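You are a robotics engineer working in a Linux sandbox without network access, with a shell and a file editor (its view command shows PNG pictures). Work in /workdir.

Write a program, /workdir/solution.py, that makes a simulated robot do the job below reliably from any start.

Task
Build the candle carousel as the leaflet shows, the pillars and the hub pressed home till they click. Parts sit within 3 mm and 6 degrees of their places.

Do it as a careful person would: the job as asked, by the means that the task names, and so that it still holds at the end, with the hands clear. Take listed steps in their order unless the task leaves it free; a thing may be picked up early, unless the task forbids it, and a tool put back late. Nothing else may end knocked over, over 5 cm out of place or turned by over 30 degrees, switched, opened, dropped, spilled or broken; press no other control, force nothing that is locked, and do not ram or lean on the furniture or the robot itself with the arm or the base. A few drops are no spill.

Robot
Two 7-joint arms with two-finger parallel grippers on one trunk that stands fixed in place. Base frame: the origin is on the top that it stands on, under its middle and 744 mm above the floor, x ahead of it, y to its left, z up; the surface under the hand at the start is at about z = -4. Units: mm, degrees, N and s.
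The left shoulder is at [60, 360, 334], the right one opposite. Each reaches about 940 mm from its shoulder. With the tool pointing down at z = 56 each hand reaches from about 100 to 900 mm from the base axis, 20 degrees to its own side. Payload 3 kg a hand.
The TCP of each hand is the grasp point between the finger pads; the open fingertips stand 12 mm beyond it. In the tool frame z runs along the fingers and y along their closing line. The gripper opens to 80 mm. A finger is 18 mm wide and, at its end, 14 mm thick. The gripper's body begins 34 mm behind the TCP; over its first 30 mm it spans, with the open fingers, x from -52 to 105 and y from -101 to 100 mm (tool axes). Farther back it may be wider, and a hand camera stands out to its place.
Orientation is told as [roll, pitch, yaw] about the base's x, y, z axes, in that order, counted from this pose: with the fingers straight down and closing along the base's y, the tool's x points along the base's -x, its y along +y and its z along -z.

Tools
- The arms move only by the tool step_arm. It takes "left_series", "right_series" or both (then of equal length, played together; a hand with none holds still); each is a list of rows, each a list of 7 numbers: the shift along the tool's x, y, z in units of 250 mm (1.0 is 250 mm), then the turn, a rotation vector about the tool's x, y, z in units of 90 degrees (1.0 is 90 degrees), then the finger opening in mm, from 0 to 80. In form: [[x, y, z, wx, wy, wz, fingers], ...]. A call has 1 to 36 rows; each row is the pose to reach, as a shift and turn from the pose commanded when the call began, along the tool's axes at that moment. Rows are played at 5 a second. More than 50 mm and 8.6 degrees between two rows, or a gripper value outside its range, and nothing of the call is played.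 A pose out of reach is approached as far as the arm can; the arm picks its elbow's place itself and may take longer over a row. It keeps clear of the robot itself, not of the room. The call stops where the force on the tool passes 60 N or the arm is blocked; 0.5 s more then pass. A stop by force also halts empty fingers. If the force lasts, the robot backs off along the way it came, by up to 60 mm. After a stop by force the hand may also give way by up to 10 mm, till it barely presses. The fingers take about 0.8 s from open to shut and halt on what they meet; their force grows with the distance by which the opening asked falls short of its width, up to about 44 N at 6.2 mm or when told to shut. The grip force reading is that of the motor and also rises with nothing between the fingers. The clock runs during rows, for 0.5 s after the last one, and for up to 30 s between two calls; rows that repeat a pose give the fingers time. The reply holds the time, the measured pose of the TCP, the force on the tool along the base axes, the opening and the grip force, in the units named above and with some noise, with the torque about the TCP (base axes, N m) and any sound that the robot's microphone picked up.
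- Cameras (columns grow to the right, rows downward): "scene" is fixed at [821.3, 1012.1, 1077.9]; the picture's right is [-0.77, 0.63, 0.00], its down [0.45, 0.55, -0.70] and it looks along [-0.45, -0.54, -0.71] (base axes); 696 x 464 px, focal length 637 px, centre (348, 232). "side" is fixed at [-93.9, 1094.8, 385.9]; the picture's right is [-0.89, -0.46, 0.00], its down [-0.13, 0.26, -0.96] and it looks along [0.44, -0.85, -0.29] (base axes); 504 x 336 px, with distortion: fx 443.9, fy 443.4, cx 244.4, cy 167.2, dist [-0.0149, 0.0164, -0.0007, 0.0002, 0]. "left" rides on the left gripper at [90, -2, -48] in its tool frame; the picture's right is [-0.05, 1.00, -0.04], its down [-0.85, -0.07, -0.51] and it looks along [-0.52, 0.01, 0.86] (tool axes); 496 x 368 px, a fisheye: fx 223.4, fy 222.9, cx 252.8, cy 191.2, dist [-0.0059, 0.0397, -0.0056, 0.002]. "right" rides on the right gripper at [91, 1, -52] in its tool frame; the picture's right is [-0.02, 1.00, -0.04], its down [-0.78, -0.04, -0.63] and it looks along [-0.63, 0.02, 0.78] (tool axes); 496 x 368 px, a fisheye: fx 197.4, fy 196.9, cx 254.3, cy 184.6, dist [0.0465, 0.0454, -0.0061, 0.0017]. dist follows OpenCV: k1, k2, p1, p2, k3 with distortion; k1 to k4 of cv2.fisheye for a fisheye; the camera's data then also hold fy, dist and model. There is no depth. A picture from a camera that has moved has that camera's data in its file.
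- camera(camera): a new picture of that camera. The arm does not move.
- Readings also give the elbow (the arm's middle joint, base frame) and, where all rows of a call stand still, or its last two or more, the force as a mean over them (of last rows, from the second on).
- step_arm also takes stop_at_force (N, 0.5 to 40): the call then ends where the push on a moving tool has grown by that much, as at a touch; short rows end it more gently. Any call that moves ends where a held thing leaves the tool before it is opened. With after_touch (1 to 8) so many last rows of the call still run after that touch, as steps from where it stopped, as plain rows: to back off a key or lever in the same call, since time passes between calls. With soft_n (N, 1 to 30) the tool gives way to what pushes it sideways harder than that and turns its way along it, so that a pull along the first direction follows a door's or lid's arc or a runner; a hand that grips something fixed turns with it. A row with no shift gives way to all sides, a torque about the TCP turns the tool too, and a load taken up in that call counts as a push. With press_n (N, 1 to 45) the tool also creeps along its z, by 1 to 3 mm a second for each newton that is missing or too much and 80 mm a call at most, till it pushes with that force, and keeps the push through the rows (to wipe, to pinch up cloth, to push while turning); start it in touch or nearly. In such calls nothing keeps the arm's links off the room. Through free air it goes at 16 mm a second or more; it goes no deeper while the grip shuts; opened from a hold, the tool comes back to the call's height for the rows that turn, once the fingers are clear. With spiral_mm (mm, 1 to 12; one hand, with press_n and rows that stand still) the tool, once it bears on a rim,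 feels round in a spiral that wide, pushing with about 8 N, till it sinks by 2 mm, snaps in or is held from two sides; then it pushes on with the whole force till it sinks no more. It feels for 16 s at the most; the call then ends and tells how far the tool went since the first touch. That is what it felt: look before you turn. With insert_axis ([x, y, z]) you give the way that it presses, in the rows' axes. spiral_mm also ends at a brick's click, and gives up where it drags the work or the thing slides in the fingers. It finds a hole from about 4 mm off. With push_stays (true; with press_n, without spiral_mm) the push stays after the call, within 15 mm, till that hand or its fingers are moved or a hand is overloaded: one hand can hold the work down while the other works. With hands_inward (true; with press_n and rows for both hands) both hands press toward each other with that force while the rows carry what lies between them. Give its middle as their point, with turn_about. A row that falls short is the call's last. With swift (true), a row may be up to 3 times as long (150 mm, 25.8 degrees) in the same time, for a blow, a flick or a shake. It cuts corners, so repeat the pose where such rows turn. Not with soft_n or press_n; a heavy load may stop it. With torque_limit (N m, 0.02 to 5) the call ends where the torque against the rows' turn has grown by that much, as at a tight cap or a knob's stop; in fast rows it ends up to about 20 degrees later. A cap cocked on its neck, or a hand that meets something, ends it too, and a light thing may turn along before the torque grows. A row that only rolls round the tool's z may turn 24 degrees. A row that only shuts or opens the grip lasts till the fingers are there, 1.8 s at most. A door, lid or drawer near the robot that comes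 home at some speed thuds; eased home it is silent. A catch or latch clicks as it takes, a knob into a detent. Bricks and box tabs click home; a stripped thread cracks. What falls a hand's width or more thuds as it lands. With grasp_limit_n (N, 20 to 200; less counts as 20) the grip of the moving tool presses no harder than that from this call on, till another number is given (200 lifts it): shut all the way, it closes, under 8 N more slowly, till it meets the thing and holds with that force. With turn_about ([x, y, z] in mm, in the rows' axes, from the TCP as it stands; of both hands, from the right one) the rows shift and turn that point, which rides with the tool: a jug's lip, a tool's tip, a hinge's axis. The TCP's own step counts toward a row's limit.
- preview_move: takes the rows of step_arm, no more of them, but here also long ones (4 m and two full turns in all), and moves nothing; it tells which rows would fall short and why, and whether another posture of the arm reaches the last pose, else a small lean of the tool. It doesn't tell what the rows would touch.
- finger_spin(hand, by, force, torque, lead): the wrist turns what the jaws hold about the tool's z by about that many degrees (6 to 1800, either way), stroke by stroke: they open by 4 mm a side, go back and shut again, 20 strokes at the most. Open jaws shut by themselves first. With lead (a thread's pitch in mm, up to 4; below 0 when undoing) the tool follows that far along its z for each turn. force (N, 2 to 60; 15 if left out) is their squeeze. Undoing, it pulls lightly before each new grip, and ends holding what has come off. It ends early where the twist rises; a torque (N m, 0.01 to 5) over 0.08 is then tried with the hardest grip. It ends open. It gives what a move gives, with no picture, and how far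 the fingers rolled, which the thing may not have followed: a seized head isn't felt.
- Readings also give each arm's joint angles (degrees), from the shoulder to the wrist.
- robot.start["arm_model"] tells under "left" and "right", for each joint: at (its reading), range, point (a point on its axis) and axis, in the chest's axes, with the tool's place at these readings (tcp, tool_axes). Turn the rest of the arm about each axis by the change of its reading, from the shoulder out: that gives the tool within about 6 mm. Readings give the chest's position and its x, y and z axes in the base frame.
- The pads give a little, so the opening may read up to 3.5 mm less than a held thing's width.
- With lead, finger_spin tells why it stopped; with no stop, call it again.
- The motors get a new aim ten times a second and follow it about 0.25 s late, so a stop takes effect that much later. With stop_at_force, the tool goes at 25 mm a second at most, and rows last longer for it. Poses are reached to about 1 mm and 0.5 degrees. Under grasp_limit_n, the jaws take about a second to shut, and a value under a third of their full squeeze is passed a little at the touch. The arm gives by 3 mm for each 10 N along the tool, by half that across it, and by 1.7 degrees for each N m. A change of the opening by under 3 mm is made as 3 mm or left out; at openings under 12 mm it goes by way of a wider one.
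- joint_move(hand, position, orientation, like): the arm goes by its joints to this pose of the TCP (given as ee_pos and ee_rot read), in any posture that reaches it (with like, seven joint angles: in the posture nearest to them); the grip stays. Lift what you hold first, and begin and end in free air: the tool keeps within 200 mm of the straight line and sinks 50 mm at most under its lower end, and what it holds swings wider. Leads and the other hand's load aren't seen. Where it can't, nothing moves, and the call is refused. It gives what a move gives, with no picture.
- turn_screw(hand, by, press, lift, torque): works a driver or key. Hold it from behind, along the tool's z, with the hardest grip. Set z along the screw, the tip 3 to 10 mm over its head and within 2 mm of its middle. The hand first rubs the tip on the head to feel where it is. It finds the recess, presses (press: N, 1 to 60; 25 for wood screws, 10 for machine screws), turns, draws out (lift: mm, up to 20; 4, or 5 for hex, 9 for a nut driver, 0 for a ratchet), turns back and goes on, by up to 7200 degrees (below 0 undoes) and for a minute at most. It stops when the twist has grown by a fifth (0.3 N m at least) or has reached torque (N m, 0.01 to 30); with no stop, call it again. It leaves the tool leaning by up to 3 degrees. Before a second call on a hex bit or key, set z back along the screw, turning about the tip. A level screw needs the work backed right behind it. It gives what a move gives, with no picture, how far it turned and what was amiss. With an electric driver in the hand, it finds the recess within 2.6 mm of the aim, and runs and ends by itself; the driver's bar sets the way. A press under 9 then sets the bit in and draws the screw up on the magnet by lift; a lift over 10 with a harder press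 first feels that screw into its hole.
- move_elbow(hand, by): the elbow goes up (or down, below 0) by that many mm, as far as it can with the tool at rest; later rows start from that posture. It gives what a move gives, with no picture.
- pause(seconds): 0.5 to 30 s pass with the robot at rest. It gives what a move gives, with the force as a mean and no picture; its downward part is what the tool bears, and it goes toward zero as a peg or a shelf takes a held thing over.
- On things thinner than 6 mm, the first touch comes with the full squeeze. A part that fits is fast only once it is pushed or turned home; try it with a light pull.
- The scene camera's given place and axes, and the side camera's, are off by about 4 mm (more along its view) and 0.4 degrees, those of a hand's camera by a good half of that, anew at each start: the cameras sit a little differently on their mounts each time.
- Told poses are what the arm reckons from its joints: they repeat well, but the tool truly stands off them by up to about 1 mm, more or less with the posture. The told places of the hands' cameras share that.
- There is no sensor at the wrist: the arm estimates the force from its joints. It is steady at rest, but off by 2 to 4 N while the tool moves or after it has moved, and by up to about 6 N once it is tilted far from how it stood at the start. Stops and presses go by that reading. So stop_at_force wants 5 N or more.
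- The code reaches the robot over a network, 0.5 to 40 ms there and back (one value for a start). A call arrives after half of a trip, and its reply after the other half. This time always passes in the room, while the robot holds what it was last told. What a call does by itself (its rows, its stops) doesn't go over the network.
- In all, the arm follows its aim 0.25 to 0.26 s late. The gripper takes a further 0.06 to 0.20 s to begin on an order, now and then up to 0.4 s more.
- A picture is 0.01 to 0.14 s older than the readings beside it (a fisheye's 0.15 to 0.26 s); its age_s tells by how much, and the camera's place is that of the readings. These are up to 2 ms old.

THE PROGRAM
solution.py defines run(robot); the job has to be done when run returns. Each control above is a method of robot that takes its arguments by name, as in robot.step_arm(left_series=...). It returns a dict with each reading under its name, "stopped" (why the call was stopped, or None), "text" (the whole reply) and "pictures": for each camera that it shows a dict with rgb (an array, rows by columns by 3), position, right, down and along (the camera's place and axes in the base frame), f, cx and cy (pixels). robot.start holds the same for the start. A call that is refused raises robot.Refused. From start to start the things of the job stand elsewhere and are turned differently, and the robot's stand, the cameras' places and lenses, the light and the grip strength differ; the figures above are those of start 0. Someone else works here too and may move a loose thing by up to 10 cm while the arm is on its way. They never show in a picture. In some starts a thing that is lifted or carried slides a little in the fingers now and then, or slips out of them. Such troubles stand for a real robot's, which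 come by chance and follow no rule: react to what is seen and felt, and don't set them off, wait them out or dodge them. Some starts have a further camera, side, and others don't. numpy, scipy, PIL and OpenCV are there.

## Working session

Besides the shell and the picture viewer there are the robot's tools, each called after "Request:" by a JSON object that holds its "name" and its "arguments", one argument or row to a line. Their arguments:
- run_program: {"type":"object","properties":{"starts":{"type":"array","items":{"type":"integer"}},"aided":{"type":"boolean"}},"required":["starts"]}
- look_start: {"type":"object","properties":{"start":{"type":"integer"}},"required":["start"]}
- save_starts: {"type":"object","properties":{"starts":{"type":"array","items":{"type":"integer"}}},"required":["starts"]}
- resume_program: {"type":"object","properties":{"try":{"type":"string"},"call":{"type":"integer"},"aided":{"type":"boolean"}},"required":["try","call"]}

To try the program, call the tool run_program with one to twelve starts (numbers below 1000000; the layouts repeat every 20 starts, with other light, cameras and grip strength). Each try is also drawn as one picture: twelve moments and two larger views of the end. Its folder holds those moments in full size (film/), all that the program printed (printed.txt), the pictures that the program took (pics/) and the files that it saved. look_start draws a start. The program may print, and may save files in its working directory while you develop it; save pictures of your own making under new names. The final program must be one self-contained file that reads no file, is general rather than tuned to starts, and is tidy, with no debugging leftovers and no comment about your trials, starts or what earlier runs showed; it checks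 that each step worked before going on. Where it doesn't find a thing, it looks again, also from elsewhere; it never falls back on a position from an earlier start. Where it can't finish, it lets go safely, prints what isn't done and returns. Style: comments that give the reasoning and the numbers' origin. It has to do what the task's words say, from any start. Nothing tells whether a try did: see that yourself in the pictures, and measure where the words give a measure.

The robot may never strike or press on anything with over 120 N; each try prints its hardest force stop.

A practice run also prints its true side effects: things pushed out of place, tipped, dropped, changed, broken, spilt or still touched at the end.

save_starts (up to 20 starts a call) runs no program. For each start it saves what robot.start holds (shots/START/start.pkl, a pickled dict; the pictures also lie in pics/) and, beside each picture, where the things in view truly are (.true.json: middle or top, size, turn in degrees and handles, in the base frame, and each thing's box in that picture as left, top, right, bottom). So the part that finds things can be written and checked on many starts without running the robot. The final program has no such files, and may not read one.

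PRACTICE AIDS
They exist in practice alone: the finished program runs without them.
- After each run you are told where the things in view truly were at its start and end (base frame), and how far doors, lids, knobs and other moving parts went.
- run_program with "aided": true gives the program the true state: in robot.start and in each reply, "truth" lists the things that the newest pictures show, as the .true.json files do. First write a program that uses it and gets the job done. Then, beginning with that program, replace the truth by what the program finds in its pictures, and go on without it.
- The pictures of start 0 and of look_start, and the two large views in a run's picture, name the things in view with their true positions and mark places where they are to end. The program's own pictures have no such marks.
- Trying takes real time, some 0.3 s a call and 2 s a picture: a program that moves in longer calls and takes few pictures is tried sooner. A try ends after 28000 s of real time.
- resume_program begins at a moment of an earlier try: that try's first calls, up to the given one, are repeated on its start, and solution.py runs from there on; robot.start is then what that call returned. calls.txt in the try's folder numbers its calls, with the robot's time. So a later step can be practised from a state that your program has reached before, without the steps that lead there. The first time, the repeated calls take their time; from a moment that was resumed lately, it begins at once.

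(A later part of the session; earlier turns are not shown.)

```bash
cd /workdir && cat src/f_vision.py
```

```text
# ---------------------------------------------------------------------------
# Seeing: a shape's outline is laid over the pictures and moved onto the edges there
# ---------------------------------------------------------------------------
def tints(rgb):
    """ln(red / green), ln(blue / green) and ln(brightness); the 8 counts calm the grain in the dark."""
    logs = np.log(np.maximum(rgb, 0) + 8)
    return np.stack([logs[..., 0] - logs[..., 1], logs[..., 2] - logs[..., 1],
                     (logs[..., 0] + logs[..., 1]) / 2], -1)


def likeness(tint, paint):
    """From 0 to 1: how well a tint agrees with a paint."""
    hue, half_angle, least, greatest = np.moveaxis(PAINT_TABLE[paint], -1, 0)
    strength = np.hypot(tint[..., 0], tint[..., 1]) + 1e-3
    off_hue = np.abs(wrap(np.degrees(np.arctan2(tint[..., 1], tint[..., 0])) - hue)) - half_angle
    misfit = ((np.maximum(off_hue, 0) / 10) ** 2 + (np.maximum(1 - strength / least, 0) / 0.35) ** 2
              + (np.maximum(strength - greatest, 0) / 0.12) ** 2)
    return 1 / (1 + misfit ** 2)


def edge_likeness(inner, outer, paint):
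    """From 0 to 1: how much it looks as if this paint ended between two tints."""
    step = inner - outer
    contrast = np.sqrt(step[..., 0] ** 2 + step[..., 1] ** 2 + 0.3 * step[..., 2] ** 2)
    contrast = np.where(paint == PAINT["dark"], -0.5 * step[..., 2], contrast)
    contrast = np.where(paint == PAINT["steel"], 2 * contrast, contrast)
    contrast = np.where((paint == PAINT["white"]) & (step[..., 2] < -0.2), 0, contrast)
    return likeness(inner, paint) * np.clip((contrast - 0.04) / 0.25, 0, 1)


def white_balance(rgb):
    """Gains that turn the commonest near-grey, which is the table's, into grey."""
    tint = tints(rgb[::3, ::3].reshape(-1, 3).astype(float))
    tint = tint[(tint[:, 2] > np.log(50)) & (tint[:, 2] < np.log(240)), :2]
    grey = np.zeros(2)
    for window in (0.3, 0.2, 0.15, 0.1, 0.07, 0.07):
        grey = np.median(tint[norm(tint - grey) < window], axis=0)
    return np.exp(-vec(grey[0], 0, grey[1]))


def camera_pose(picture):
    axes = np.array([picture["right"], picture["down"], picture["along"]], float).T
    return pose(picture["position"], Rotation.from_matrix(axes).as_matrix())


class Camera:
    """A hand's camera: where it is told to sit on the tool, and where it is found to sit."""

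    def __init__(self, picture, tool):
        self.told = inverse(tool) @ camera_pose(picture)
        self.mount = self.told.copy()
        self.gains = np.ones(3)
        self.focal = vec(picture["f"], picture["fy"])
        self.centre = vec(picture["cx"], picture["cy"]) - 0.5  # told from the corner of the first pixel
        self.dist = np.array(picture["dist"], float)

    def pixels(self, points):
        """OpenCV's fisheye model, for points in the camera's frame."""
        off_axis = np.hypot(points[..., 0], points[..., 1]) + 1e-9
        angle = np.arctan2(off_axis, points[..., 2])
        bent = angle * np.polyval([*self.dist[::-1], 1], angle * angle)
        return self.centre + self.focal * points[..., :2] * (bent / off_axis)[..., None]


class View:
    """One picture of a hand's camera, with the hand as it stood."""

    def __init__(self, camera, picture, opening):
        self.camera = camera
        self.tool = camera_pose(picture) @ inverse(camera.told)
        self.raw = picture["rgb"]
        self.hand = finger_shape(opening)
        self.load = []  # (shape, pose) of the other hand and of what was held
        self.balance()

    def balance(self):
        self.rgb = (self.raw * self.camera.gains).astype(np.float32)
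        self.tint = tints(cv2.GaussianBlur(self.rgb, (0, 0), 0.6)).astype(np.float32)
        self._patches = {}

    @property
    def frame(self):
        return self.tool @ self.camera.mount

    @property
    def eye(self):
        return self.frame[:3, 3]

    def pixels(self, points):
        return self.camera.pixels(apply(inverse(self.frame), points))

    def shows(self, pixels):
        """Whether pixels lie in the picture and in the lens's circle, which is about as wide."""
        height, width = self.rgb.shape[:2]
        return ((pixels > 4).all(-1) & (pixels < (width - 5, height - 5)).all(-1)
                & (norm(pixels - self.camera.centre) < 0.475 * width))

    @staticmethod
    def sample(image, pixels):
        grid = pixels.reshape(len(pixels), -1, 2).astype(np.float32)
        values = cv2.remap(image, grid, None, cv2.INTER_LINEAR, borderMode=cv2.BORDER_REPLICATE)
        return values.reshape(*pixels.shape[:-1], *image.shape[2:])

    def patches(self, paint):
        """A picture that is high where this paint stands out from what is around it."""
        if paint not in self._patches:
            like = likeness(self.tint, paint).astype(np.float32)
            if paint in (PAINT["steel"], PAINT["dark"]):
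                # Neither has a colour of its own: they are thin things darker than their ground.
                ground = cv2.morphologyEx(self.tint[..., 2], cv2.MORPH_CLOSE, np.ones((11, 11)))
                like *= np.clip((ground - self.tint[..., 2]) / 0.25, 0, 1)
            self._patches[paint] = cv2.GaussianBlur(like, (0, 0), 1.2) - 0.6 * cv2.blur(like, (41, 41))
        return self._patches[paint]

    def cast(self, shape, T, points):
        """Depth and paint at which the rays toward these points meet a shape."""
        eye = apply(inverse(T), self.eye)
        rays = unit(points.reshape(-1, 3) - self.eye) @ T[:3, :3]
        depth, paint = np.full(len(rays), np.inf), np.full(len(rays), -1)
        near = norm(np.cross(rays, shape.middle - eye)) < shape.radius
        if near.any():
            depth[near], paint[near] = shape.cast(eye, rays[near])
        paint[np.isinf(depth)] = -1
        return depth.reshape(points.shape[:-1]), paint.reshape(points.shape[:-1])


class Outline:
    """The points of a shape at which a view should show one of its paints ending."""

    def __init__(self, view, shape, T, others=(), spacing=2.5, offset=np.eye(4)):
        """The shape stands at T @ offset, the points are kept in T's frame; others may hide some."""
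        self.view = view
        T = T @ offset
        eye = apply(inverse(T), view.eye)
        focal = view.camera.focal[0]
        local, tangent = shape.creases(eye, spacing * max(norm(eye - shape.middle), 60) / focal)
        points, tangent = apply(T, local), tangent @ T[:3, :3].T
        distance = norm(points - view.eye)
        # One pixel across the line; rays at these many pixels tell the paints on its two sides.
        across = unit(np.cross(tangent, points - view.eye)) * (distance / focal)[:, None]
        probes = points + vec(-1.5, -0.1, 0.1, 1.5)[:, None, None] * across
        depth, paint = view.cast(shape, T, probes)
        on_line = np.abs(depth[1:3] - distance) < 4
        # Of two paints, the nearer or the more telling one counts as the inside.
        flip = on_line[1] & (~on_line[0] | np.isin(paint[1], (PAINT["wood"], PAINT["white"])))
        keep = on_line.any(0) & (depth[1:3].min(0) > distance - 4) & (paint[1] != paint[2])
        keep &= (paint[0] == paint[1]) & (paint[2] == paint[3])
        self.whole = max(keep.sum(), 1)
        keep &= view.shows(view.pixels(points))
        probes = points[keep] + vec(-3, 3)[:, None, None] * across[keep]
        free = np.ones(keep.sum(), bool)
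        for other, place in [(view.hand, view.tool), *others]:
            free &= view.cast(other, place, probes)[0].min(0, initial=np.inf) > distance[keep] - 3
        keep[keep] = free
        self.points = apply(offset, local[keep])
        self.outward = (np.where(flip[:, None], -across, across) @ T[:3, :3] @ offset[:3, :3].T)[keep]
        self.paint = np.where(flip, paint[2], paint[1])[keep]

    def scores(self, poses, reach=1.5, count=90):
        """For each pose, the summed likeness of the outline's points, and how many were used."""
        chosen = np.unique(np.linspace(0, len(self.points) - 1, min(count, len(self.points))).astype(int))
        if not len(chosen):
            return np.zeros(len(poses)), 0
        sides = self.points[chosen] + vec(-reach, reach)[:, None, None] * self.outward[chosen]
        seen = inverse(self.view.frame) @ poses
        points = np.einsum("pij,snj->psni", seen[:, :3, :3], sides) + seen[:, None, None, :3, 3]
        tint = View.sample(self.view.tint, self.view.camera.pixels(points))
        return edge_likeness(tint[:, 0], tint[:, 1], self.paint[chosen]).sum(1), len(chosen)

    def find_edges(self, T, reach):
        """Looks up to reach pixels across the outline at pose T for the edge that belongs to it."""
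        pixels = self.view.pixels(apply(T, self.points))
        self.normal = unit(self.view.pixels(apply(T, self.points + self.outward)) - pixels)
        along = self.normal[:, ::-1] * (1, -1)
        steps = np.arange(-reach - 2, reach + 2.1, 0.5)
        grid = pixels[:, None] + steps[:, None] * self.normal[:, None]
        rgb = sum(View.sample(self.view.rgb, grid + k * along[:, None]) for k in (-1, 0, 1)) / 3
        tint = tints(rgb)
        change = ndimage.gaussian_filter1d(rgb, 1.3, axis=1, order=1)
        # Shadows and shading change all channels alike, so a change of hue counts more.
        slope = norm(change - 0.5 * change.mean(-1, keepdims=True))
        before, here, after = slope[:, 3:-5], slope[:, 4:-4], slope[:, 5:-3]
        like = edge_likeness(tint[:, 1:-7], tint[:, 8:], self.paint[:, None])
        merit = like * np.sqrt(here) * (here >= before) * (here > after)
        merit *= 1 - 0.4 * (steps[4:-4] / reach) ** 2
        best = np.arange(len(merit)), merit.argmax(1)
        bend = np.minimum(before[best] - 2 * here[best] + after[best], -1e-6)
        offset = steps[4:-4][best[1]] + 0.25 * np.clip((before[best] - after[best]) / bend, -1, 1)
        self.edges = pixels + offset[:, None] * self.normal
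        self.trust = like[best] * (merit[best] > 0)

    def misses(self, T):
        return ((self.view.pixels(apply(T, self.points)) - self.edges) * self.normal).sum(1)


def least_misses(misses, trust, start, reach):
    """Robust Gauss-Newton. The unknowns are scaled so that 1 is what each is expected to be off by."""
    x = np.array(start, float)
    for width in (reach, reach / 2, reach / 3, reach / 4):
        now = misses(x)
        J = np.array([(misses(x + 0.01 * step) - now) / 0.01 for step in np.eye(len(x))]).T
        weight = trust / (1 + (now / max(width, 0.6)) ** 2) ** 2
        x -= np.linalg.solve(J.T @ (weight[:, None] * J) + np.eye(len(x)), J.T @ (weight * now) + x)
    return x


def nudged(T, change, about):
    """T shifted by change[:3] and turned by change[3:], both in the frame about."""
    return about @ pose(change[:3], turn(change[3:])) @ inverse(about) @ T


def hunt(shape, views, guess, doubt, about, others=()):
    """A random search for the pose whose outline lies best on edges; it brings a Sighting within reach."""
    draws = np.random.default_rng(0).normal(size=(5, 400, 6)) * doubt
    for share, changes in zip((1, 0.8, 0.6, 0.4, 0.2), draws):
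        poses = np.array([guess, *(nudged(guess, share * change, about) for change in changes)])
        score = sum(Outline(view, shape, guess, others).scores(poses, 1 + 2 * share, 60)[0] for view in views)
        guess = poses[np.argmax(score)]
    return guess


def best_lean(shape, views, pivot, height, others=()):
    """The pose, leaning by up to 3 degrees with its axis at this height on pivot, that lies best on edges."""
    leans = [lean for lean in grid(range(-9, 10), range(-9, 10), [0]) / 3 if norm(lean) <= 3]
    poses = np.array([pose(pivot, turn(lean)) @ pose(-UP * height) for lean in leans])
    score = sum(Outline(view, shape, pose(pivot - UP * height), [*others, *view.load]).scores(poses, 2)[0] for view in views)
    return poses[np.argmax(score)]


class Sighting:
    """A pose fitted to some views. agreement: the share of the visible outline that lies on edges."""

    def __init__(self, members, views, guess, doubt, others=(), about=None, reach=4.0):
        """members: (shape, offset) pairs that move as one.

        doubt: by how many mm and degrees guess may be off, along the axes of the frame about.
        reach: how many mm from the first outline its edges are sought.
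        """
        about = pose(guess[:3, 3]) if about is None else about
        # The seventh unknown: blur makes all of an outline seem up to a third of a pixel wider or thinner.
        doubt = np.maximum(vec(*doubt, 0.3), 1e-4)
        x = np.zeros(7)

        def place(x):
            return nudged(guess, (x * doubt)[:6], about)

        def misses(x):
            T = place(x)
            return np.concatenate([line.misses(T) for line in lines]) + x[6] * doubt[6]

        hiding = {view: [*others, *(pair for pair in view.load if pair[0] is not members[0][0])] for view in views}
        self.pose, self.agreement, self.count, self.lines = guess, 0.0, 0, []
        for share in (1, 0.6, 0.3) if reach < 5 else (1, 0.7, 0.4, 0.15):
            T = place(x)
            lines = [Outline(view, shape, T, hiding[view], offset=offset) for view in views for shape, offset in members]
            lines = [line for line in lines if len(line.points)]
            if not lines:
                return
            for line in lines:
                distance = norm(apply(T, line.points.mean(0)) - line.view.eye)
                pixels = np.clip(round(share * reach * line.view.camera.focal[0] / distance), 2, 14)
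                line.find_edges(T, pixels)
            trust = np.concatenate([line.trust for line in lines])
            x = least_misses(misses, trust, x, pixels)
        self.pose, self.lines, self.count = place(x), lines, len(trust)
        self.agreement = (np.minimum(trust / 0.3, 1) * (np.abs(misses(x)) < 1.3)).sum() / (len(trust) + 3)


def calibrate(camera, views, shape, guess, size_doubt, others=()):
    """Corrects the camera's mount from views of the base, which stands level, and of the fingers.

    The fingers fix the camera's place on the tool, the base its axes; the views' distances
    from each other give the base's size. Returns the base's pose and that size factor.
    """
    # The mount is said to be off by a good 2 mm, more along the view, and by 0.2 degrees.
    doubt = vec(3, 3, 5, 0.3, 0.3, 0.3, 20, 20, 20, 10, size_doubt)

    def settle(x):
        change = x * doubt
        camera.mount = camera.told @ pose(change[:3], turn(change[3:6]))
        T = pose(guess[:3, 3] + change[6:9], turn(UP * change[9]) @ guess[:3, :3])
        return T, 1 + change[10]

    def misses(x):
        T, size = settle(x)
        grown = T @ np.diag([size, size, size, 1])
        return np.concatenate([line.misses(grown) for line in lines]
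                              + [line.misses(line.view.tool) for line in pads])

    lead = inverse(camera.told) @ camera.mount
    x = np.r_[lead[:3, 3], turn_of(lead[:3, :3]), np.zeros(5)] / doubt
    for reach in (6, 4, 2.5, 2):
        T, size = settle(x)
        lines = [line for line in (Outline(view, shape, T, others) for view in views) if len(line.points)]
        pads = [pad_outline(view) for view in views]
        for line in lines:
            line.find_edges(T @ np.diag([size, size, size, 1]), reach)
        for line in pads:
            line.find_edges(line.view.tool, min(reach, 3))
        x = least_misses(misses, np.concatenate([line.trust for line in lines + pads]), x, reach)
    return settle(x)


def pad_outline(view):
    """The outline of the black pads, without their grooved inner faces."""
    line = Outline(view, view.hand, view.tool, spacing=1.5)
    dark = line.paint == PAINT["dark"]
    keep = dark & (np.abs(line.points[:, 1]) > np.abs(line.points[dark, 1]).min() + 1.5)
    line.points, line.outward, line.paint = line.points[keep], line.outward[keep], line.paint[keep]
    return line


def grid(*ranges):
    return np.stack(np.meshgrid(*ranges, indexing="ij"), -1).reshape(-1, len(ranges)).astype(float)


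def moved_copies(T, shifts):
    poses = np.tile(T, (len(shifts), 1, 1))
    poses[:, :3, 3] += shifts
    return poses


def find_pads(camera, views):
    """A first correction of the camera's place on the tool: the shift that puts the pads right."""
    for span, reach in ((9.0, 3.0), (1.8, 1.5)):
        shifts = grid(*[np.linspace(-span, span, 13)] * 3)
        score = sum(pad_outline(view).scores(view.tool @ moved_copies(np.eye(4), shifts), reach)[0]
                    for view in views)
        camera.mount = shifted(camera.mount, -shifts[score > 0.98 * score.max()].mean(0))


def likely_places(shape, views, stances, centre, span):
    """Poses within span (x, y) of centre at which the views show the shape's paints, the likeliest first.

    Each of the stances, poses over the origin, is tried at every point of a 3 mm grid.
    """
    step = 3.0 if shape.radius < 200 else 9.0
    standing = all(lean_of(stance) < 10 for stance in stances)  # else the holes in its top may not show
    core = [(point, paint) for point, paint in shape.core if standing or paint != PAINT["dark"]]
    cores = np.array([apply(stance, [point for point, _ in core]) for stance in stances])
    xs, ys = (np.arange(-half, half, step) for half in span + np.abs(cores[..., :2]).max((0, 1)))
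    cells = (grid(xs, ys, [0]) + vec(*centre[:2], 0)).reshape(len(xs), -1, 3)
    levels, paints = 5 * np.round(cores[..., 2] / 5), np.array([paint for _, paint in core])
    layers = {}  # how much of a paint the views show over each cell, at one level
    for level in np.unique(levels):
        wanted = np.unique(paints[(levels == level).any(0)])
        amounts, weights = 0, 0.05
        for view in views:
            pixels = view.pixels(cells + level * UP)
            weight = view.shows(pixels) * (300 / norm(cells - view.eye)) ** 4  # near views count most
            amounts += weight * np.array([View.sample(view.patches(paint), pixels) for paint in wanted])
            weights += weight
        layers.update({(level, paint): np.float32(amount / weights) for paint, amount in zip(wanted, amounts)})
    best, which = np.zeros(cells.shape[:2]), np.zeros(cells.shape[:2], int)
    for index, points in enumerate(cores):
        score = sum(np.roll(layers[level, paint], (round(-x / step), round(-y / step)), (0, 1))
                    for (x, y, _), level, paint in zip(points, levels[index], paints))
        which[score > best] = index
        best = np.maximum(best, score)
    peaks = (best == ndimage.maximum_filter(best, 7)) & (best > 0.1 * len(core))
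    peaks &= (np.abs(cells[..., :2] - centre[:2]) < span).all(-1)
    return [shifted(stances[which[peaks][k]], cells[peaks][k]) for k in np.argsort(-best[peaks])[:200]]
```

```bash
cd /workdir && cat src/e_parts.py && cat dev/views.py dev/t80.py && grep -n "camera" runs/051_start82/calls.txt | awk '$1+0>520 && $1+0<600' | head -40; dev/pp.sh 051_start82 520 600 220
```

```text
# The parts, measured in close pictures and brought to a base of 200 mm. Each has its origin in the
# middle of its foot. One factor, found from the base at each start, scales them all.
PILLAR_RING, CANDLE_RING, PEG_RING, VANE_RING = 74.0, 80.0, 35.0, 20.0
SPOTS = {"toadstool": ("red", 30), "bell": ("yellow", 150), "tree": ("green", 270)}
SHEET = pose((0, 0, 8), turn((0, 32.5, 0)))  # the leaflet leans back


def base_solids():
    solids = turned("wood", [(100, 14.8), (100, 17), (94.4, 22.5)]) + rod("brass", 8.8, 22.5, 46)
    for k in range(3):
        cup = polar(CANDLE_RING, 30 + 120 * k)
        solids += rod("red", 11.3, 22.5, 40, polar(PILLAR_RING, 90 + 120 * k))
        solids += rod("brass", 15.3, 22.5, 23.5, cup) + rod("brass", 10.4, 22.5, 38, cup)
    return solids


def disc_solids():
    solids = rod("white", 52, 0, 6.8) + rod("red", 8.6, 6.8, 34.5)
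    for paint, angle in SPOTS.values():
        at = polar(PEG_RING, angle)
        solids += rod(paint, 12.1, 6.8, 7, at) + rod("brass", 2.5, 6.8, 16.5, at)
    return solids


def crown_solids():
    solids = rod("red", 13.9, 0, 21)
    for angle in (90, 210, 330):
        solids += rod("red", 11.2, 0, 9, polar(PILLAR_RING, angle))
        solids += box("red", (0, PILLAR_RING), (-7.3, 7.3), (0.2, 8.7), upright((0, 0, 0), angle))
    return solids


def hub_solids():
    solids = rod("brass", 8.6, 0, 16) + turned("wood", [(24.7, 16), (29.1, 20.7), (29.1, 39.2)])
    for angle in range(0, 360, 60):
        solids += box("dark", (-4.6, 4.6), (-4.6, 4.6), (39.2, 39.3), upright(polar(VANE_RING, angle), angle))
    return solids


def vane_solids():
    """The blade points along x and is pitched about it."""
    blade = [(x, side * y, z) for x, y in ((32, 9.2), (86.2, 19.7), (90.7, 18), (93.8, 13.5))
             for side in (-1, 1) for z in (-1, 1)]
    return (box("wood", (-4, 4), (-4, 4), (0, 17.5)) + box("wood", (-5, 34.8), (-6, 6), (17.5, 31))
            + hull("orange", apply(pose((0, 0, 24.6), turn((30.4, 0, 0))), blade)))


def leaflet_solids():
    """An A3 sheet on its stand, with its boldest drawings as ellipses."""
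    solids = box("white", (0, 5), (-207, 207), (0, 297), SHEET)
    angles = np.radians(np.arange(0, 360, 45))
    for y, z, wide, high in ((152, 211, 47, 28), (-119, 44, 35, 35), (29, 23, 23, 14), (-146, 136, 13, 12)):
        solids += hull("print", apply(SHEET, [(x, y + wide * np.cos(a), z + high * np.sin(a))
                                              for a in angles for x in (-0.1, 0)]))
    return solids


def tray_solids():
    """The right tray. Its origin is under the middle of the vanes' rack, which runs along x."""
    solids = box("tray", (-156, 156), (-116, 165), (0, 5)) + box("brown", (-136.5, 136.5), (-11, 11), (5, 31.5))
    for xs, ys in (((-156, -152), (-116, 165)), ((152, 156), (-116, 165)),
                   ((-156, 156), (-116, -112)), ((-156, 156), (161, 165))):
        solids += box("tray", xs, ys, (0, 14.7))
    return solids


COLLAR = rod("brass", 7, 26.8, 30)
FOOT = rod("wood", 11, 0, 14)
SOLIDS = {
    "leaflet": leaflet_solids(),
    "tray": tray_solids(),
    "block": box("brown", (-10, 10), (-10, 10), (0, 24)) + COLLAR,  # the spindle stands in it
    "base": base_solids(),
    "spindle": turned("steel", [(1.3, 0), (3, 2.5), (3, 202), (2.2, 202), (2.2, 213), (0.8, 215)]) + COLLAR,
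    "disc": disc_solids(),
    "bell": FOOT + turned("yellow", [(14.1, 13.5), (10.2, 25), (9.4, 34), (8.4, 38.5), (5, 45), (2.8, 45), (2.8, 50)]),
    "toadstool": FOOT + turned("white", [(7.4, 14), (6, 31)]) + turned("red", [(7, 31), (14, 33), (13.3, 39.7)])
    + turned("white", [(13.3, 39.7), (12, 42.2)]) + turned("red", [(12, 42.2), (6.7, 48)]),
    "tree": FOOT + turned("green", [(13.9, 13.7), (7, 29), (11.4, 29), (5.7, 44.5), (7.9, 44.5), (1.3, 62)]),
    "candle": turned("red", [(5.9, 0), (6.9, 1.5), (7, 66), (3.7, 72.2)]),
    "pillar": turned("wood", [(4.8, 0), (4.8, 16), (8.9, 16), (9, 26.6), (7.1, 32.5), (8.9, 37.6), (7.7, 45.7),
                              (8.6, 94.4), (7.5, 151), (8.9, 154.6), (8.9, 166.4)]) + rod("brass", 2.8, 166.4, 178),
    "crown": crown_solids(),
    "hub": hub_solids(),
    "vane": vane_solids(),
}


def finger_shape(opening):
    """The fingers and the gripper's body as its camera sees them."""
    solids = hull("white", [(sx * x, sy * 103, z) for sx in (-1, 1) for sy in (-1, 1)
                            for x, z in ((16, -34), (21, -45), (22, -100))])
    for side in (-1, 1):
        def section(x, ys, z):
            return [(sx * x, side * (opening / 2 + y), z) for sx in (-1, 1) for y in ys]
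        for paint, ys in (("dark", (0, 9.45)), ("white", (9.45, 14.5))):
            solids += hull(paint, section(8.65, ys, -5.85) + section(8.65, ys, 9) + section(6.65, ys, 11))
        solids += hull("white", section(8.65, (9.45, 14.5), -5.85) + section(10.5, (18, 26), -25))
        solids += hull("white", section(10.5, (8, 26), -24) + section(10.5, (8, 26), -36))
    return Shape(solids)


def hand_shape(opening, lens):
    """All that rides on the tool, for clearances; lens is the camera's place in the tool's frame."""
    solids = hull("white", [(sx * x, sy * y, z) for sx in (-1, 1) for sy in (-1, 1)
                            for x, y, z in ((16, 102, -34), (21, 104, -45), (23, 104, -92), (20, 95, -102))])
    for side in (-1, 1):
        def section(x, ys, z):
            return [(sx * x, side * (opening / 2 + y), z) for sx in (-1, 1) for y in ys]
        solids += hull("white", section(9, (0, 14.5), -6) + section(9, (0, 14.5), 10) + section(7, (0, 14.5), 12))
        solids += hull("white", section(9, (6, 14.5), -6) + section(10.5, (6, 26), -25) + section(10.5, (6, 26), -34))
    solids += box("dark", (-52, -20), (-20, 20), (-90, -45))  # a box on the gripper's back
    solids += hull("dark", [lens + (x, y, z) for x, z in ((-16, -5), (4, 8), (25, -16), (5, -32)) for y in (-14, 14)])
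    solids += hull("dark", [end + (0, y, z) for end in (vec(25, 0, -94), lens + (-6, 0, -19))
                            for y in (-6, 6) for z in (-6, 6)])  # the camera's stalk
    solids += rod("white", 33, -112, -90) + rod("white", 46, -190, -112)  # flange and wrist
    solids += box("dark", (40, 88), (-18, 18), (-150, -116), upright((0, 0, 0), -135))  # the wrist's handle
    return Shape(solids)
"views(run, snap): G, builder, {n: View}"
import pickle
from snapl import load
def views(run,n=None):
    S=pickle.load(open(f'/workdir/runs/{run}/snaps.pkl','rb')); G,b=load(run,max(k for k in S if k<=n) if n else min(S))
    L=pickle.load(open(f'/workdir/runs/{run}/log.pkl','rb')); V={}; wd={'left':80,'right':80}
    for nm,a,o in L:
        if isinstance(o,dict):
            for h in wd: wd[h]=o.get(h+'_gripper_width',wd[h])
        if nm=='camera': p=o['pictures'][a['camera']]; V[p['n']]=v=G['View'](b.arms[a['camera']=='right'].camera,p,wd[a['camera']]); v.truth=o.get('truth')
    return G,b,V
from views import views
G,b,V=views('048_start65',722); globals().update({k:v for k,v in G.items() if k not in('print','__name__','run','views')})
np.set_printoptions(precision=2,suppress=True,linewidth=200)
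w=b.world; th=w.the('hub'); th.lost=True; sh=th.shape
vs=[V[n] for n in (733,738)]
for g in likely_places(sh,vs,w.tumbles('hub'),th.middle,150)[:5]:
    m=apply(g,sh.middle); h=hunt(sh,vs,g,(4,4,4,6,6,6),pose(m),w.solids()); s=w.sight_loose('hub',vs,h); print(m,g[:3,2],w.is_free(sh,g),apply(s.pose,sh.middle),s.pose[:3,2],s.agreement)
526:526 651.5 s camera
531:531 658.7 s camera
537:537 662.8 s camera
553:553 677.5 s camera
559:559 684.8 s camera
567:567 692.6 s camera
570:570 697.0 s camera
573:573 702.9 s camera
581:581 711.2 s camera
584:584 715.5 s camera
587:587 720.2 s camera
596:596 732.5 s camera
599:599 736.8 s camera
[526 652s] rack pillar [ 1.98 1424. ]
[526 652s] width 16.4 exp 15.3
[526 652s] PLACE pillar left [343. -37. 163.] yaw -51 tilt -0 cost 0.1 q [ 55. 1. 0. 139. -1. 40. 5.] cpu 88
[531 659s] held pillar agr 0.96 n 147 tcp [-0.2 -0.4 -0. ] rot [-0.1 0.1 0. ] foot [ 0.1 -0.2 -0. ] w 16.4 
[537 663s] held pillar agr 0.97 n 147 tcp [-0.1 0. 0. ] rot [ 0. -0.1 -0. ] foot [-0.3 -0. 0. ] w 16.4 
[543 670s] feel miss [ 0. -0.5 2.7] dF [1.3 0.2 5.9]
[548 673s] >> step_arm None ['heard: snap']
[549 674s] press [(0.0, 6), (0.0, 13), (-0.1, 18), (-0.1, 23), (-0.1, 31), (-1.3, 34), (-1.3, 7)] [ 0.4 0.4 -1.3] [-0.6 2.2 6.7]
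[553 678s] check pillar agr 0.91 n 118 in seat [0.3 0. 0.2] lean 0.3 yaw 60.0 
[553 678s] PICK pillar left [422. 326. 23.] yaw -74 tilt 9 cost 0.5 q [ -1. 7. 3. 160. -46. 15. -28.] cpu 89
[559 685s] sight pillar agr 0.96 n 226 d [ 0.9 -0.3 -6.1] rot [1.4 0.4 0.1] 
[562 688s] feel miss [ 0.2 -0. 16.4] dF [-0.3 0.9 0.3]
[563 689s] !! pillar: the fingers touched something on their way down
[570 697s] search pillar {} [] 0.6s
[570 697s] PICK pillar left [412. 357. 22.] yaw -75 tilt 8 cost 0.6 q [ -2. 6. 2. 159. -16. 24. -60.] cpu 91
[573 703s] sight pillar agr 0.95 n 191 d [ 2.4 0.9 -8.5] rot [3.1 0.9 0.5] 
[576 707s] feel miss [ 0.8 0.2 11.9] dF [ 0.4 -0.7 0.9]
[577 708s] !! pillar: the fingers touched something on their way down
[584 716s] search pillar {} [] 0.6s
[584 716s] PICK pillar left [421. 325. 21.] yaw 105 tilt 2 cost 0.9 q [ 8. 7. -2. 159. 12. 20. 99.] cpu 93
[587 720s] sight pillar agr 0.97 n 165 d [ 1.7 1.4 -6. ] rot [1.5 0.4 0.5] 
[590 724s] feel miss [-0.2 -0.3 11.4] dF [-0.3 1. 0.4]
[591 725s] !! pillar: the fingers touched something on their way down
[599 737s] search pillar {} [] 0.6s
[599 737s] PICK pillar left [412. 357. 22.] yaw 105 tilt -7 cost 0.9 q [ 30. 7. -27. 159. -5. 23. 112.] cpu 95
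 
```

```bash
cd /workdir && rm -f v/a.png && python3 dev/pics.py 051_start82:567,570,573,587 && grep -n "PAINT" src/d_solid.py | head; sed -n 1,30p src/d_solid.py; grep -n "not where\|search pillar" runs/051_start82/printed.txt | head -8 | cut -c1-200
```

```text
8:PAINTS = {
22:PAINT = {name: index for index, name in enumerate(PAINTS)}
23:PAINT_TABLE = np.array(list(PAINTS.values()))
28:    return [("cone", (at[0], at[1], r0, z0, r1, z1, PAINT[paint]))
37:    return [("hull", (np.array(corners, float), PAINT[paint]))]

# ---------------------------------------------------------------------------
# Shapes: the same solids give outlines to the cameras and clearances to the planner
# ---------------------------------------------------------------------------
# A colour is the point (ln(red / green), ln(blue / green)) of a balanced picture; it hardly moves with
# shading or exposure. A paint is a sector of that plane, which holds some 90% of its pixels:
# (direction, half angle, least and greatest distance from grey).
PAINTS = {
    "red": (-5, 28, 0.4, 3),
    "wood": (-59, 18, 0.2, 0.6),
    "brass": (-68, 16, 0.4, 3),
    "yellow": (-76, 13, 0.5, 3),
    "orange": (-46, 25, 0.35, 1.2),
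    "green": (-138, 14, 0.35, 3),
    "tray": (-170, 18, 0.15, 0.6),
    "brown": (-34, 23, 0.15, 0.55),
    "print": (-40, 35, 0.15, 3),
    "steel": (0, 180, 1e-3, 0.35),
    "white": (0, 180, 1e-3, 0.13),
    "dark": (0, 180, 1e-3, 3),
}
PAINT = {name: index for index, name in enumerate(PAINTS)}
PAINT_TABLE = np.array(list(PAINTS.values()))


def turned(paint, profile, at=(0, 0)):
    """Cone frustums about an upright axis, from (radius, height) pairs that rise."""
    return [("cone", (at[0], at[1], r0, z0, r1, z1, PAINT[paint]))
            for (r0, z0), (r1, z1) in zip(profile, profile[1:]) if z1 > z0]

11:[28 34s]   search pillar {} [[474.0, 387.0, 6.0], [471.0, 436.0, 6.0], [491.0, 311.0, 4.0]] 1.9s
160:[421 541s] !! the pillar is not where it was
161:[429 553s]   search pillar {} [] 1.1s
162:[429 553s]   search pillar {'fallen': True} [('[437.9 270.5  16.6] lean 90.9 yaw -165.0', 0.94)] 0.6s
219:[570 697s]   search pillar {} [] 0.6s
226:[584 716s]   search pillar {} [] 0.6s
233:[599 737s]   search pillar {} [] 0.6s
240:[614 760s]   search pillar {} [] 0.5s
```

View /workdir/v/a.png

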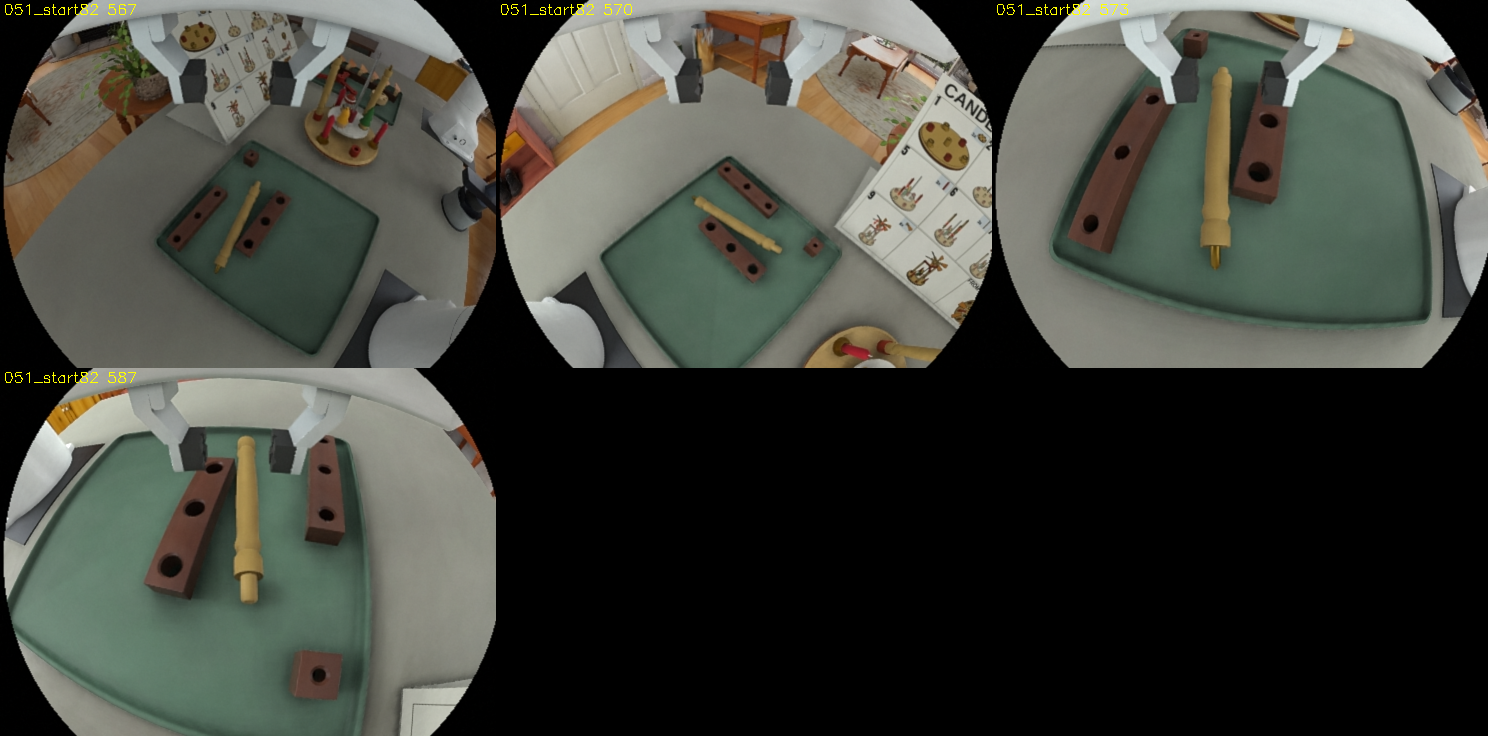

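```bash
cd /workdir && cat dev/lab.py | head -40; cat dev/snapl.py; for r in 048_start61 048_start70; do grep -n "search\|!!" runs/$r/printed.txt | tail -n +14 | head -8 | cut -c1-170; done; sed -n '/def look_around/,/^    def [a-z_]*(/p' src/h_arm.py; sed -n '/def look(/,/def look_from/p' src/h_arm.py
```

```text
import pickle,glob,sys,time
src=''.join(open(f).read() for f in sorted(glob.glob('/workdir/src/*.py')))
open('/tmp/lab_src.py','w').write(src)
exec(compile(src,'/tmp/lab_src.py','exec'))
np.set_printoptions(suppress=True,precision=2,linewidth=200)
def loadrun(path,gains=True):
    log=pickle.load(open(path,'rb')); cams={}; V={}
    for tag,p,T,w in log:
        key=p['f'],p['cx']; Th=p.get('holder',T); wh=p.get('hw',w); T=p.get('tool',T); w=p.get('w',w)
        if key not in cams:
            cams[key]=Camera(p,T); cams[key].gains=white_balance(p['rgb'])
        V[tag]=View(cams[key],p,w); V[tag].truth=p.get('truth'); V[tag].raw=p['rgb']; V[tag].holder=Th; V[tag].hw=wh; V[tag].tag=tag
    return V
def truth(v,n): return [t for t in v.truth if t['name']==n]
def tpose(t): return upright((*t['centre'][:2],t['foot_top_z'][0]),t['yaw'])
def overlay(v,items,size=480,pad=8,edges=True):
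    "items: (line, T)"
    items=[(l,T) for l,T in items if len(l.points)]
    if not items: return np.zeros((size,size,3),np.uint8)
    P=np.vstack([v.pixels(apply(T,l.points)) for l,T in items]); c=(P.min(0)+P.max(0))/2; r=(P.max(0)-P.min(0)).max()/2+pad; k=size/2/r
    M=np.array([[-k,0,size/2+k*c[0]],[0,-k,size/2+k*c[1]]])
    im=cv2.warpAffine(v.rgb,M,(size,size),flags=cv2.INTER_CUBIC); im=(255*np.clip(im/np.percentile(im,99.5),0,1)**0.8).astype(np.uint8)[:,:,::-1].copy()
    for l,T in items:
        ok=(np.abs(l.misses(T))<1.2)&(l.trust>0.15) if hasattr(l,'edges') else np.ones(len(l.points),bool)
        for p,o in zip(v.pixels(apply(T,l.points)),ok):
            q=M@np.r_[p,1]; cv2.circle(im,(int(q[0]*16),int(q[1]*16)),16,(255,255,0) if o else (255,0,255),-1,cv2.LINE_AA,4)
    return im
def save(ims,path,cols=4):
    ims=list(ims)
    pad=lambda m,h,w:np.pad(m,((0,h-m.shape[0]),(0,w-m.shape[1]),(0,0)))
    rows=[np.hstack([pad(m,max(k.shape[0] for k in ims[i:i+cols]),m.shape[1]) for m in ims[i:i+cols]]) for i in range(0,len(ims),cols)]
    cv2.imwrite(path,np.vstack([pad(r,r.shape[0],max(k.shape[1] for k in rows)) for r in rows]))
STARTS=[0,1,2,3,5,6,7,8,9,12,19]
def calrun(s):
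    "views of run 006 with calibrated cameras; returns V, scale, base pose"
    import os
    V=loadrun(f'/workdir/runs/006_start{s}/log.pkl'); f=f'/tmp/cal{s}.pkl'
    t=truth(V['right_cal0'],'carousel base')[0]; sc=t['size'][0]/200
    if os.path.exists(f): M=pickle.load(open(f,'rb'))
    else:
"load(run,n): the Builder of a snapshot, with the current src"
import subprocess,pickle,io,zlib,os
def load(run,n):
    p=f'/tmp/sl_{os.getpid()}.py'; subprocess.run(['python3','/workdir/dev/build.py','out='+p],capture_output=True)
    G={'__name__':'sol'}; exec(compile(open(p).read(),p,'exec'),G)
    class R: n=0; clock=0; truth=None
    G['REC']=R()
    b=G['Un'](io.BytesIO(zlib.decompress(pickle.load(open(f'/workdir/runs/{run}/snaps.pkl','rb'))[n]))).load()
    G['upgrade'](b)
    return G,b
16:[29 33s]   search tree {} [[228.0, 448.0, 2.0]] 0.6s
17:[29 33s]   search candle {} [[351.0, 405.0, 3.0], [358.0, 324.0, 3.0], [381.0, 439.0, 3.0]] 1.0s
18:[29 33s]   search toadstool {} [[275.0, 479.0, 1.0]] 0.8s
19:[29 33s]   search bell {} [[252.0, 514.0, 2.0]] 0.8s
20:[29 33s]   search block {} [[456.0, 293.0, 4.0]] 2.1s
21:[29 33s]   search spindle {} [[456.0, 292.0, 4.0]] 2.3s
22:[29 33s]   search tray {} [[316.0, -298.0, -1.0]] 1.3s
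33:[80 125s] !! PLAN {'toadstool': 0, 'candle': 2, 'crown': 0, 'vane': 5}
16:[28 34s]   search tree {} [[263.0, 391.0, 6.0]] 0.6s
17:[28 34s]   search candle {} [[402.0, 207.0, 5.0], [413.0, 322.0, 5.0], [412.0, 276.0, 6.0]] 0.8s
18:[28 34s]   search toadstool {} [[254.0, 279.0, 5.0]] 5.2s
19:[28 34s]   search bell {} [[310.0, 352.0, 5.0]] 0.9s
20:[28 34s]   search block {} [[501.0, 186.0, 6.0]] 1.9s
21:[28 34s]   search spindle {} [[502.0, 186.0, 7.0]] 2.0s
22:[28 34s]   search tray {} [[334.0, -368.0, 1.0]] 0.4s
33:[79 132s] !! PLAN {'bell': 0, 'candle': 0, 'hub': 0, 'vane': 2}
    def look_around(self, point, distance=260.0, sides=(-50, 50)):
        """Views of a point from above, one from each side of the line from the shoulder."""
        heading, views = bearing(point - self.chain.shoulder), []
        for side in sides:
            turns = [(heading + share * side, tilt) for share, tilt in ((1, 0), (1.7, 0), (1, 15), (0.5, 40))]
            views += self.look_at(point, distance + vec(0, 70, 150, 250), turns)
        return views

    def look_across(self, point):
    def look(self):
        self.call("pause", seconds=0.5)  # a picture is up to 0.26 s older than its readings
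        view = View(self.camera, self.robot.camera(camera=self.name)["pictures"][self.name], self.width)
        view.load = self.riders(self.pose)[1:] + [(finger_shape(self.other.width), self.other.pose)]
        return view

    def line(self, path, speed=150.0, dwell=0, **options):
        """Moves straight to a pose, or through a list of them, at speed (mm/s), then stands for dwell rows."""
        stops = [np.eye(4), *(inverse(self.pose) @ np.reshape(path, (-1, 4, 4)))]
        rows = []
        for A, B in zip(stops, stops[1:]):
            count = max(5 * norm((B - A)[:3, 3]) / speed, norm(turn_of(A[:3, :3].T @ B[:3, :3])) / 8)
            count = int(np.clip(np.ceil(count), 1, (36 - dwell) // (len(stops) - 1)))
            poses = [between(A, B, (k + 1) / count) for k in range(count)]
            rows += [np.r_[T[:3, 3] / 250, turn_of(T[:3, :3]) / 90, self.opening].tolist() for T in poses]
        return self.call("step_arm", **{self.name + "_series": rows + rows[-1:] * dwell}, **options)

    def move(self, path, speed=150.0):
        """A move through free air."""
        self.expect_arrival(self.line(path, speed), np.reshape(path, (-1, 4, 4))[-1])

    def expect_arrival(self, reply, goal):
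        if reply["stopped"] or norm((goal - self.pose)[:3, 3]) > 6:
            self.call("pause", seconds=1)  # emptied fingers need this long to show it
            if not self.has_slid:
                raise Failed(f"the {self.name} arm stopped: {reply['stopped'] or 'out of reach'}")
        if self.has_slid:
            raise Changed(f"the {self.held.kind} slid in the fingers")

    def feel(self, goal, speed=25.0, force=7):
        """A slow straight move that ends at a touch; tells by how many mm it fell short.

        The force reading is off by up to 4 N in motion, so a touch counts only if it comes again in its place.
        """
        for _ in range(4):
            before = self.pose
            if not self.line(goal, speed, stop_at_force=force)["stopped"] or norm((self.pose - before)[:3, 3]) < 1.5:
                break
        return norm((goal - self.pose)[:3, 3])

    def settle(self, goal, carried=np.eye(4)):
        """Brings a frame that rides on the tool to goal, mending what the joints' friction leaves over."""
        free = self.force
        self.move(goal @ inverse(carried), 100)
        for _ in range(3):
            miss = goal[:3, 3] - (self.pose @ carried)[:3, 3]
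            if (norm(miss[:2]) < 0.25 and abs(miss[2]) < 0.6) or norm(self.force - free) > 9:
                break
            self.move(shifted(self.pose, miss))

    def grip(self, opening, **options):
        opening = float(np.clip(opening, 0, 80))
        if opening != self.opening:
            self.opening = opening
            self.line(self.pose, dwell=1, **options)

    def hand(self, opening):
        key = round(opening), *self.camera.mount[:3, 3].round()
        if key not in self._hands:
            self._hands[key] = hand_shape(key[0], vec(*key[1:]))
        return self._hands[key]

    def links(self, joints):
        """Balls that cover the forearm and the wrist."""
        tool, points, axes = self.chain.forward(joints)
        elbow, wrist, cheek = points[3], points[4], points[4] - 75 * axes[5]
        balls = [(*elbow, 85), (*wrist, 75), (*cheek, 62), (*apply(tool, (0, 0, -215)), 62)]
        return np.array(balls + [(*(elbow + share * (cheek - elbow)), 70) for share in (0.25, 0.5, 0.75)])

    def fixtures(self, without=()):
        """Balls that cover the things, the post and the shoulders."""
        columns = [(*arm.chain.shoulder[:2], z, radius + berth) for arm, berth in ((self, 0), (self.other, BERTH))
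                   for z, radius in ((30, 85), (110, 75), (190, 75), (arm.chain.shoulder[2], 100))]
        return np.vstack([self.world.obstacles(without), CAMERA_POST, columns])

    def surroundings(self):
        """Balls that cover all that this arm must keep off: the fixtures and the other arm."""
        hand = apply(self.other.pose, self.other.hand(80).skin[::6])
        other = np.vstack([self.other.links(self.other.joints), np.c_[hand, np.zeros(len(hand))]])
        load = self.other.held.skin if self.other.held else np.zeros((0, 3))
        return np.vstack([self.fixtures(), self.barred, other + (0, 0, 0, BERTH), np.c_[load, np.zeros(len(load))]])

    def gap(self, shape, T, balls):
        """How far a shape at T stays from the balls, up to 30 mm."""
        near = balls[norm(balls[:, :3] - apply(T, shape.middle)) - balls[:, 3] < shape.radius + 30]
        centres, big = apply(inverse(T), near[:, :3]), near[:, 3] > 30
        distance = shape.distance(centres)
        if big.any():  # that bound is too low so far from the shape
            distance[big] = cdist(centres[big], shape.skin).min(1)
        return (distance - near[:, 3]).min(initial=30)

    def link_gap(self, joints, balls):
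        links = self.links(joints)
        gaps = (cdist(links[:, :3], balls[:, :3]) - balls[:, 3]).min(1)
        return min((np.minimum(gaps, links[:, 2] - self.world.table) - links[:, 3]).min(),
                   norm(links[1, :3] - self.other.chain.shoulder) - WRIST_BERTH)

    def riders(self, tool):
        return [(self.hand(self.width), tool)] + ([(self.held.shape, tool @ self.held.local)] if self.held else [])

    def laden(self, shape, local):
        """A stand-in for this arm, for working out its ways before it has taken a part."""
        twin = copy(self)
        twin.riders = lambda tool: [*self.riders(tool), (shape, tool @ local)]
        return twin

    def room(self, tool, balls):
        """How far the hand and what it holds stay from the balls and above what isn't known."""
        return min(min(self.gap(shape, T, balls), apply(T, shape.skin)[:, 2].min() - self.world.floor)
                   for shape, T in self.riders(tool))

    def rooms(self, tool, balls):
        """How far they stay from the things, and from the robot, whose balls are the big ones."""
        return vec(*(min(self.gap(shape, T, balls[(balls[:, 3] > 30) == big]) for shape, T in self.riders(tool))
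                     for big in (False, True)))

    def is_clear(self, joints, balls):
        return self.room(self.chain.forward(joints)[0], balls) > TRAVEL_GAP and self.link_gap(joints, balls) > 5

    def can_step(self, goal):
        """Whether a short straight move to goal is free and within reach."""
        joints, balls = self.chain.solve(goal, self.joints), self.surroundings()
        return (self.chain.is_easy(joints) and self.link_gap(joints, balls) > 5
                and all(self.room(between(self.pose, goal, share), balls) > 8 for share in (0.25, 0.5, 0.75, 1)))

    def ways_up(self, joints, balls):
        """Yields the ways from this posture up into clear air, as (tool poses, last posture).

        They bend aside where they must, first of all away from a shoulder, which bulges and folds the elbow.
        """
        path = [self.chain.forward(joints)[0]]
        outward = bearing(min((path[0][:3, 3] - arm.chain.shoulder for arm in (self, self.other)), key=norm))
        room = self.rooms(path[0], balls)
        for _ in range(10):
            if self.is_clear(joints, balls):
                yield path, joints
            for angle, aside in [(0, 0), *product((0, 180, 90, -90, 45, -45), (15, 35))]:
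                T = shifted(path[-1], polar(aside, outward + angle, 40))
                higher, needed = self.chain.solve(T, joints), np.minimum(8, room if aside else room - 4)
                if (self.chain.is_easy(higher) and self.link_gap(higher, balls) > min(0, self.link_gap(joints, balls))
                        and all((self.rooms(between(path[-1], T, share), balls) > needed).all()
                                for share in ((0.33, 0.67, 1) if aside else (1,)))):
                    break
            else:
                return
            path, joints = [*path, T], higher

    def can_leave(self, joints, balls):
        """Whether a way up leads as high as most things reach."""
        return any(path[-1][2, 3] > self.world.table + 200 for path, _ in self.ways_up(joints, balls))

    def route(self, start, posture):
        """The lowest way between postures: (path up, postures before and after crossing over, path down), or None."""
        balls = self.surroundings()
        pairs = product(self.ways_up(start, balls), self.ways_up(posture, balls))
        for (up, first), (down, last) in sorted(pairs, key=lambda pair: np.hypot(len(pair[0][0]), len(pair[1][0]))):
            shares = np.linspace(0, 1, 3 + int(np.abs((last - first) * (2, 2, 2, 2, 1, 1, 0.5)).max() / 4))
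            if all(self.is_clear(first + share * (last - first), balls) for share in [*shares[3::4], *shares]):
                return up[1:], first, last, down[-2::-1]
        return None

    def climb(self):
        """Backs out of a tight spot step by step, each toward the most room; tells whether the hand has moved.

        Upward and along the fingers it may leave the elbow to the robot; sideways it goes only in an easy posture.
        """
        def merit(way):
            room = np.min([self.rooms(shifted(self.pose, far * way), balls) for far in (13, 27, 40)], axis=0)
            joints = self.chain.solve(shifted(self.pose, 40 * way), self.joints)
            easy = self.chain.is_easy(joints) and self.link_gap(joints, balls) > min(0, self.link_gap(self.joints, balls))
            if (room < needed).any() or not (easy or any(way is other for other in ways[:2])):
                return -np.inf
            return room.sum() + 20 * way[2] + (easy and 40 + 40 * self.can_leave(joints, balls))

        balls, start = self.surroundings(), self.pose
        needed = np.minimum(3, self.rooms(start, balls) - 4)
        for _ in range(8):
            ways = [UP, -self.pose[:3, 2], *(unit(polar(1, angle, 0.2)) for angle in range(0, 360, 45))]
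            if self.can_leave(self.joints, balls) or merit(way := max(ways, key=merit)) == -np.inf:
                break
            self.move(shifted(self.pose, 40 * way), 100)
        return norm((self.pose - start)[:3, 3]) > 10

    def travel(self, posture, route=None):
        """Rises as far as needed, crosses over by the joints and comes down to the posture."""
        route = route or self.route(self.joints, posture) or (self.climb() and self.route(self.joints, posture))
        if not route:
            # A detour with the hand high up and far out, where it has room to turn.
            via = (self.joints + posture) / 2
            via[1:6] = -10, 0, 100, 0, 90
            first, route = self.route(self.joints, via), self.route(via, posture)
            if not (first and route):
                self.barred = self.barred[:0]
                raise Failed(f"the {self.name} arm has no free way")
            self.travel(via, first)
        up, first, last, down = route
        if up:
            self.move(up, 210)
            if np.abs(self.joints - first).max() > 25:  # the robot has put its elbow elsewhere
                return self.travel(posture)
        # Short legs keep the robot's own path close to the one that was checked.
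        first = self.joints
        legs = 1 + int(np.abs((last - first) * (1, 1, 1, 1, 1, 1, 0.5)).max() / 80)
        for leg in range(1, legs + 1):
            self.swing(first + (last - first) * leg / legs)
        self.barred = self.barred[:0]
        if down:
            self.move(down)

    def swing(self, joints):
        T = self.chain.forward(joints)[0]
        angles = Rotation.from_matrix(T[:3, :3] @ FINGERS_DOWN).as_euler("xyz", degrees=True)
        try:
            reply = self.call("joint_move", hand=self.name, position=T[:3, 3].tolist(),
                              orientation=angles.tolist(), like=joints.tolist())
        except Refused:
            if len(self.barred):  # another way did no better, so the tool is led along this one row by row
                return self.move([self.chain.forward(on)[0] for on in np.linspace(self.joints, joints, 7)[1:]])
            self.barred = vec(*T[:3, 3], 40)[None]
            raise
        self.expect_arrival(reply, T)

    @property
    def is_parked(self):
        return norm(self.rest[:3, 3] - self.pose[:3, 3]) < 30

    def park(self):
        if not self.is_parked:
            self.travel(self.chain.postures(self.rest)[0])

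    def viewpoint(self, eye, yaw, tilt):
        """The tool's pose that brings the camera to eye."""
        axes = tool_axes(yaw, tilt)
        return pose(eye - axes @ self.camera.mount[:3, 3], axes)

    def look_from(self, choices):
```

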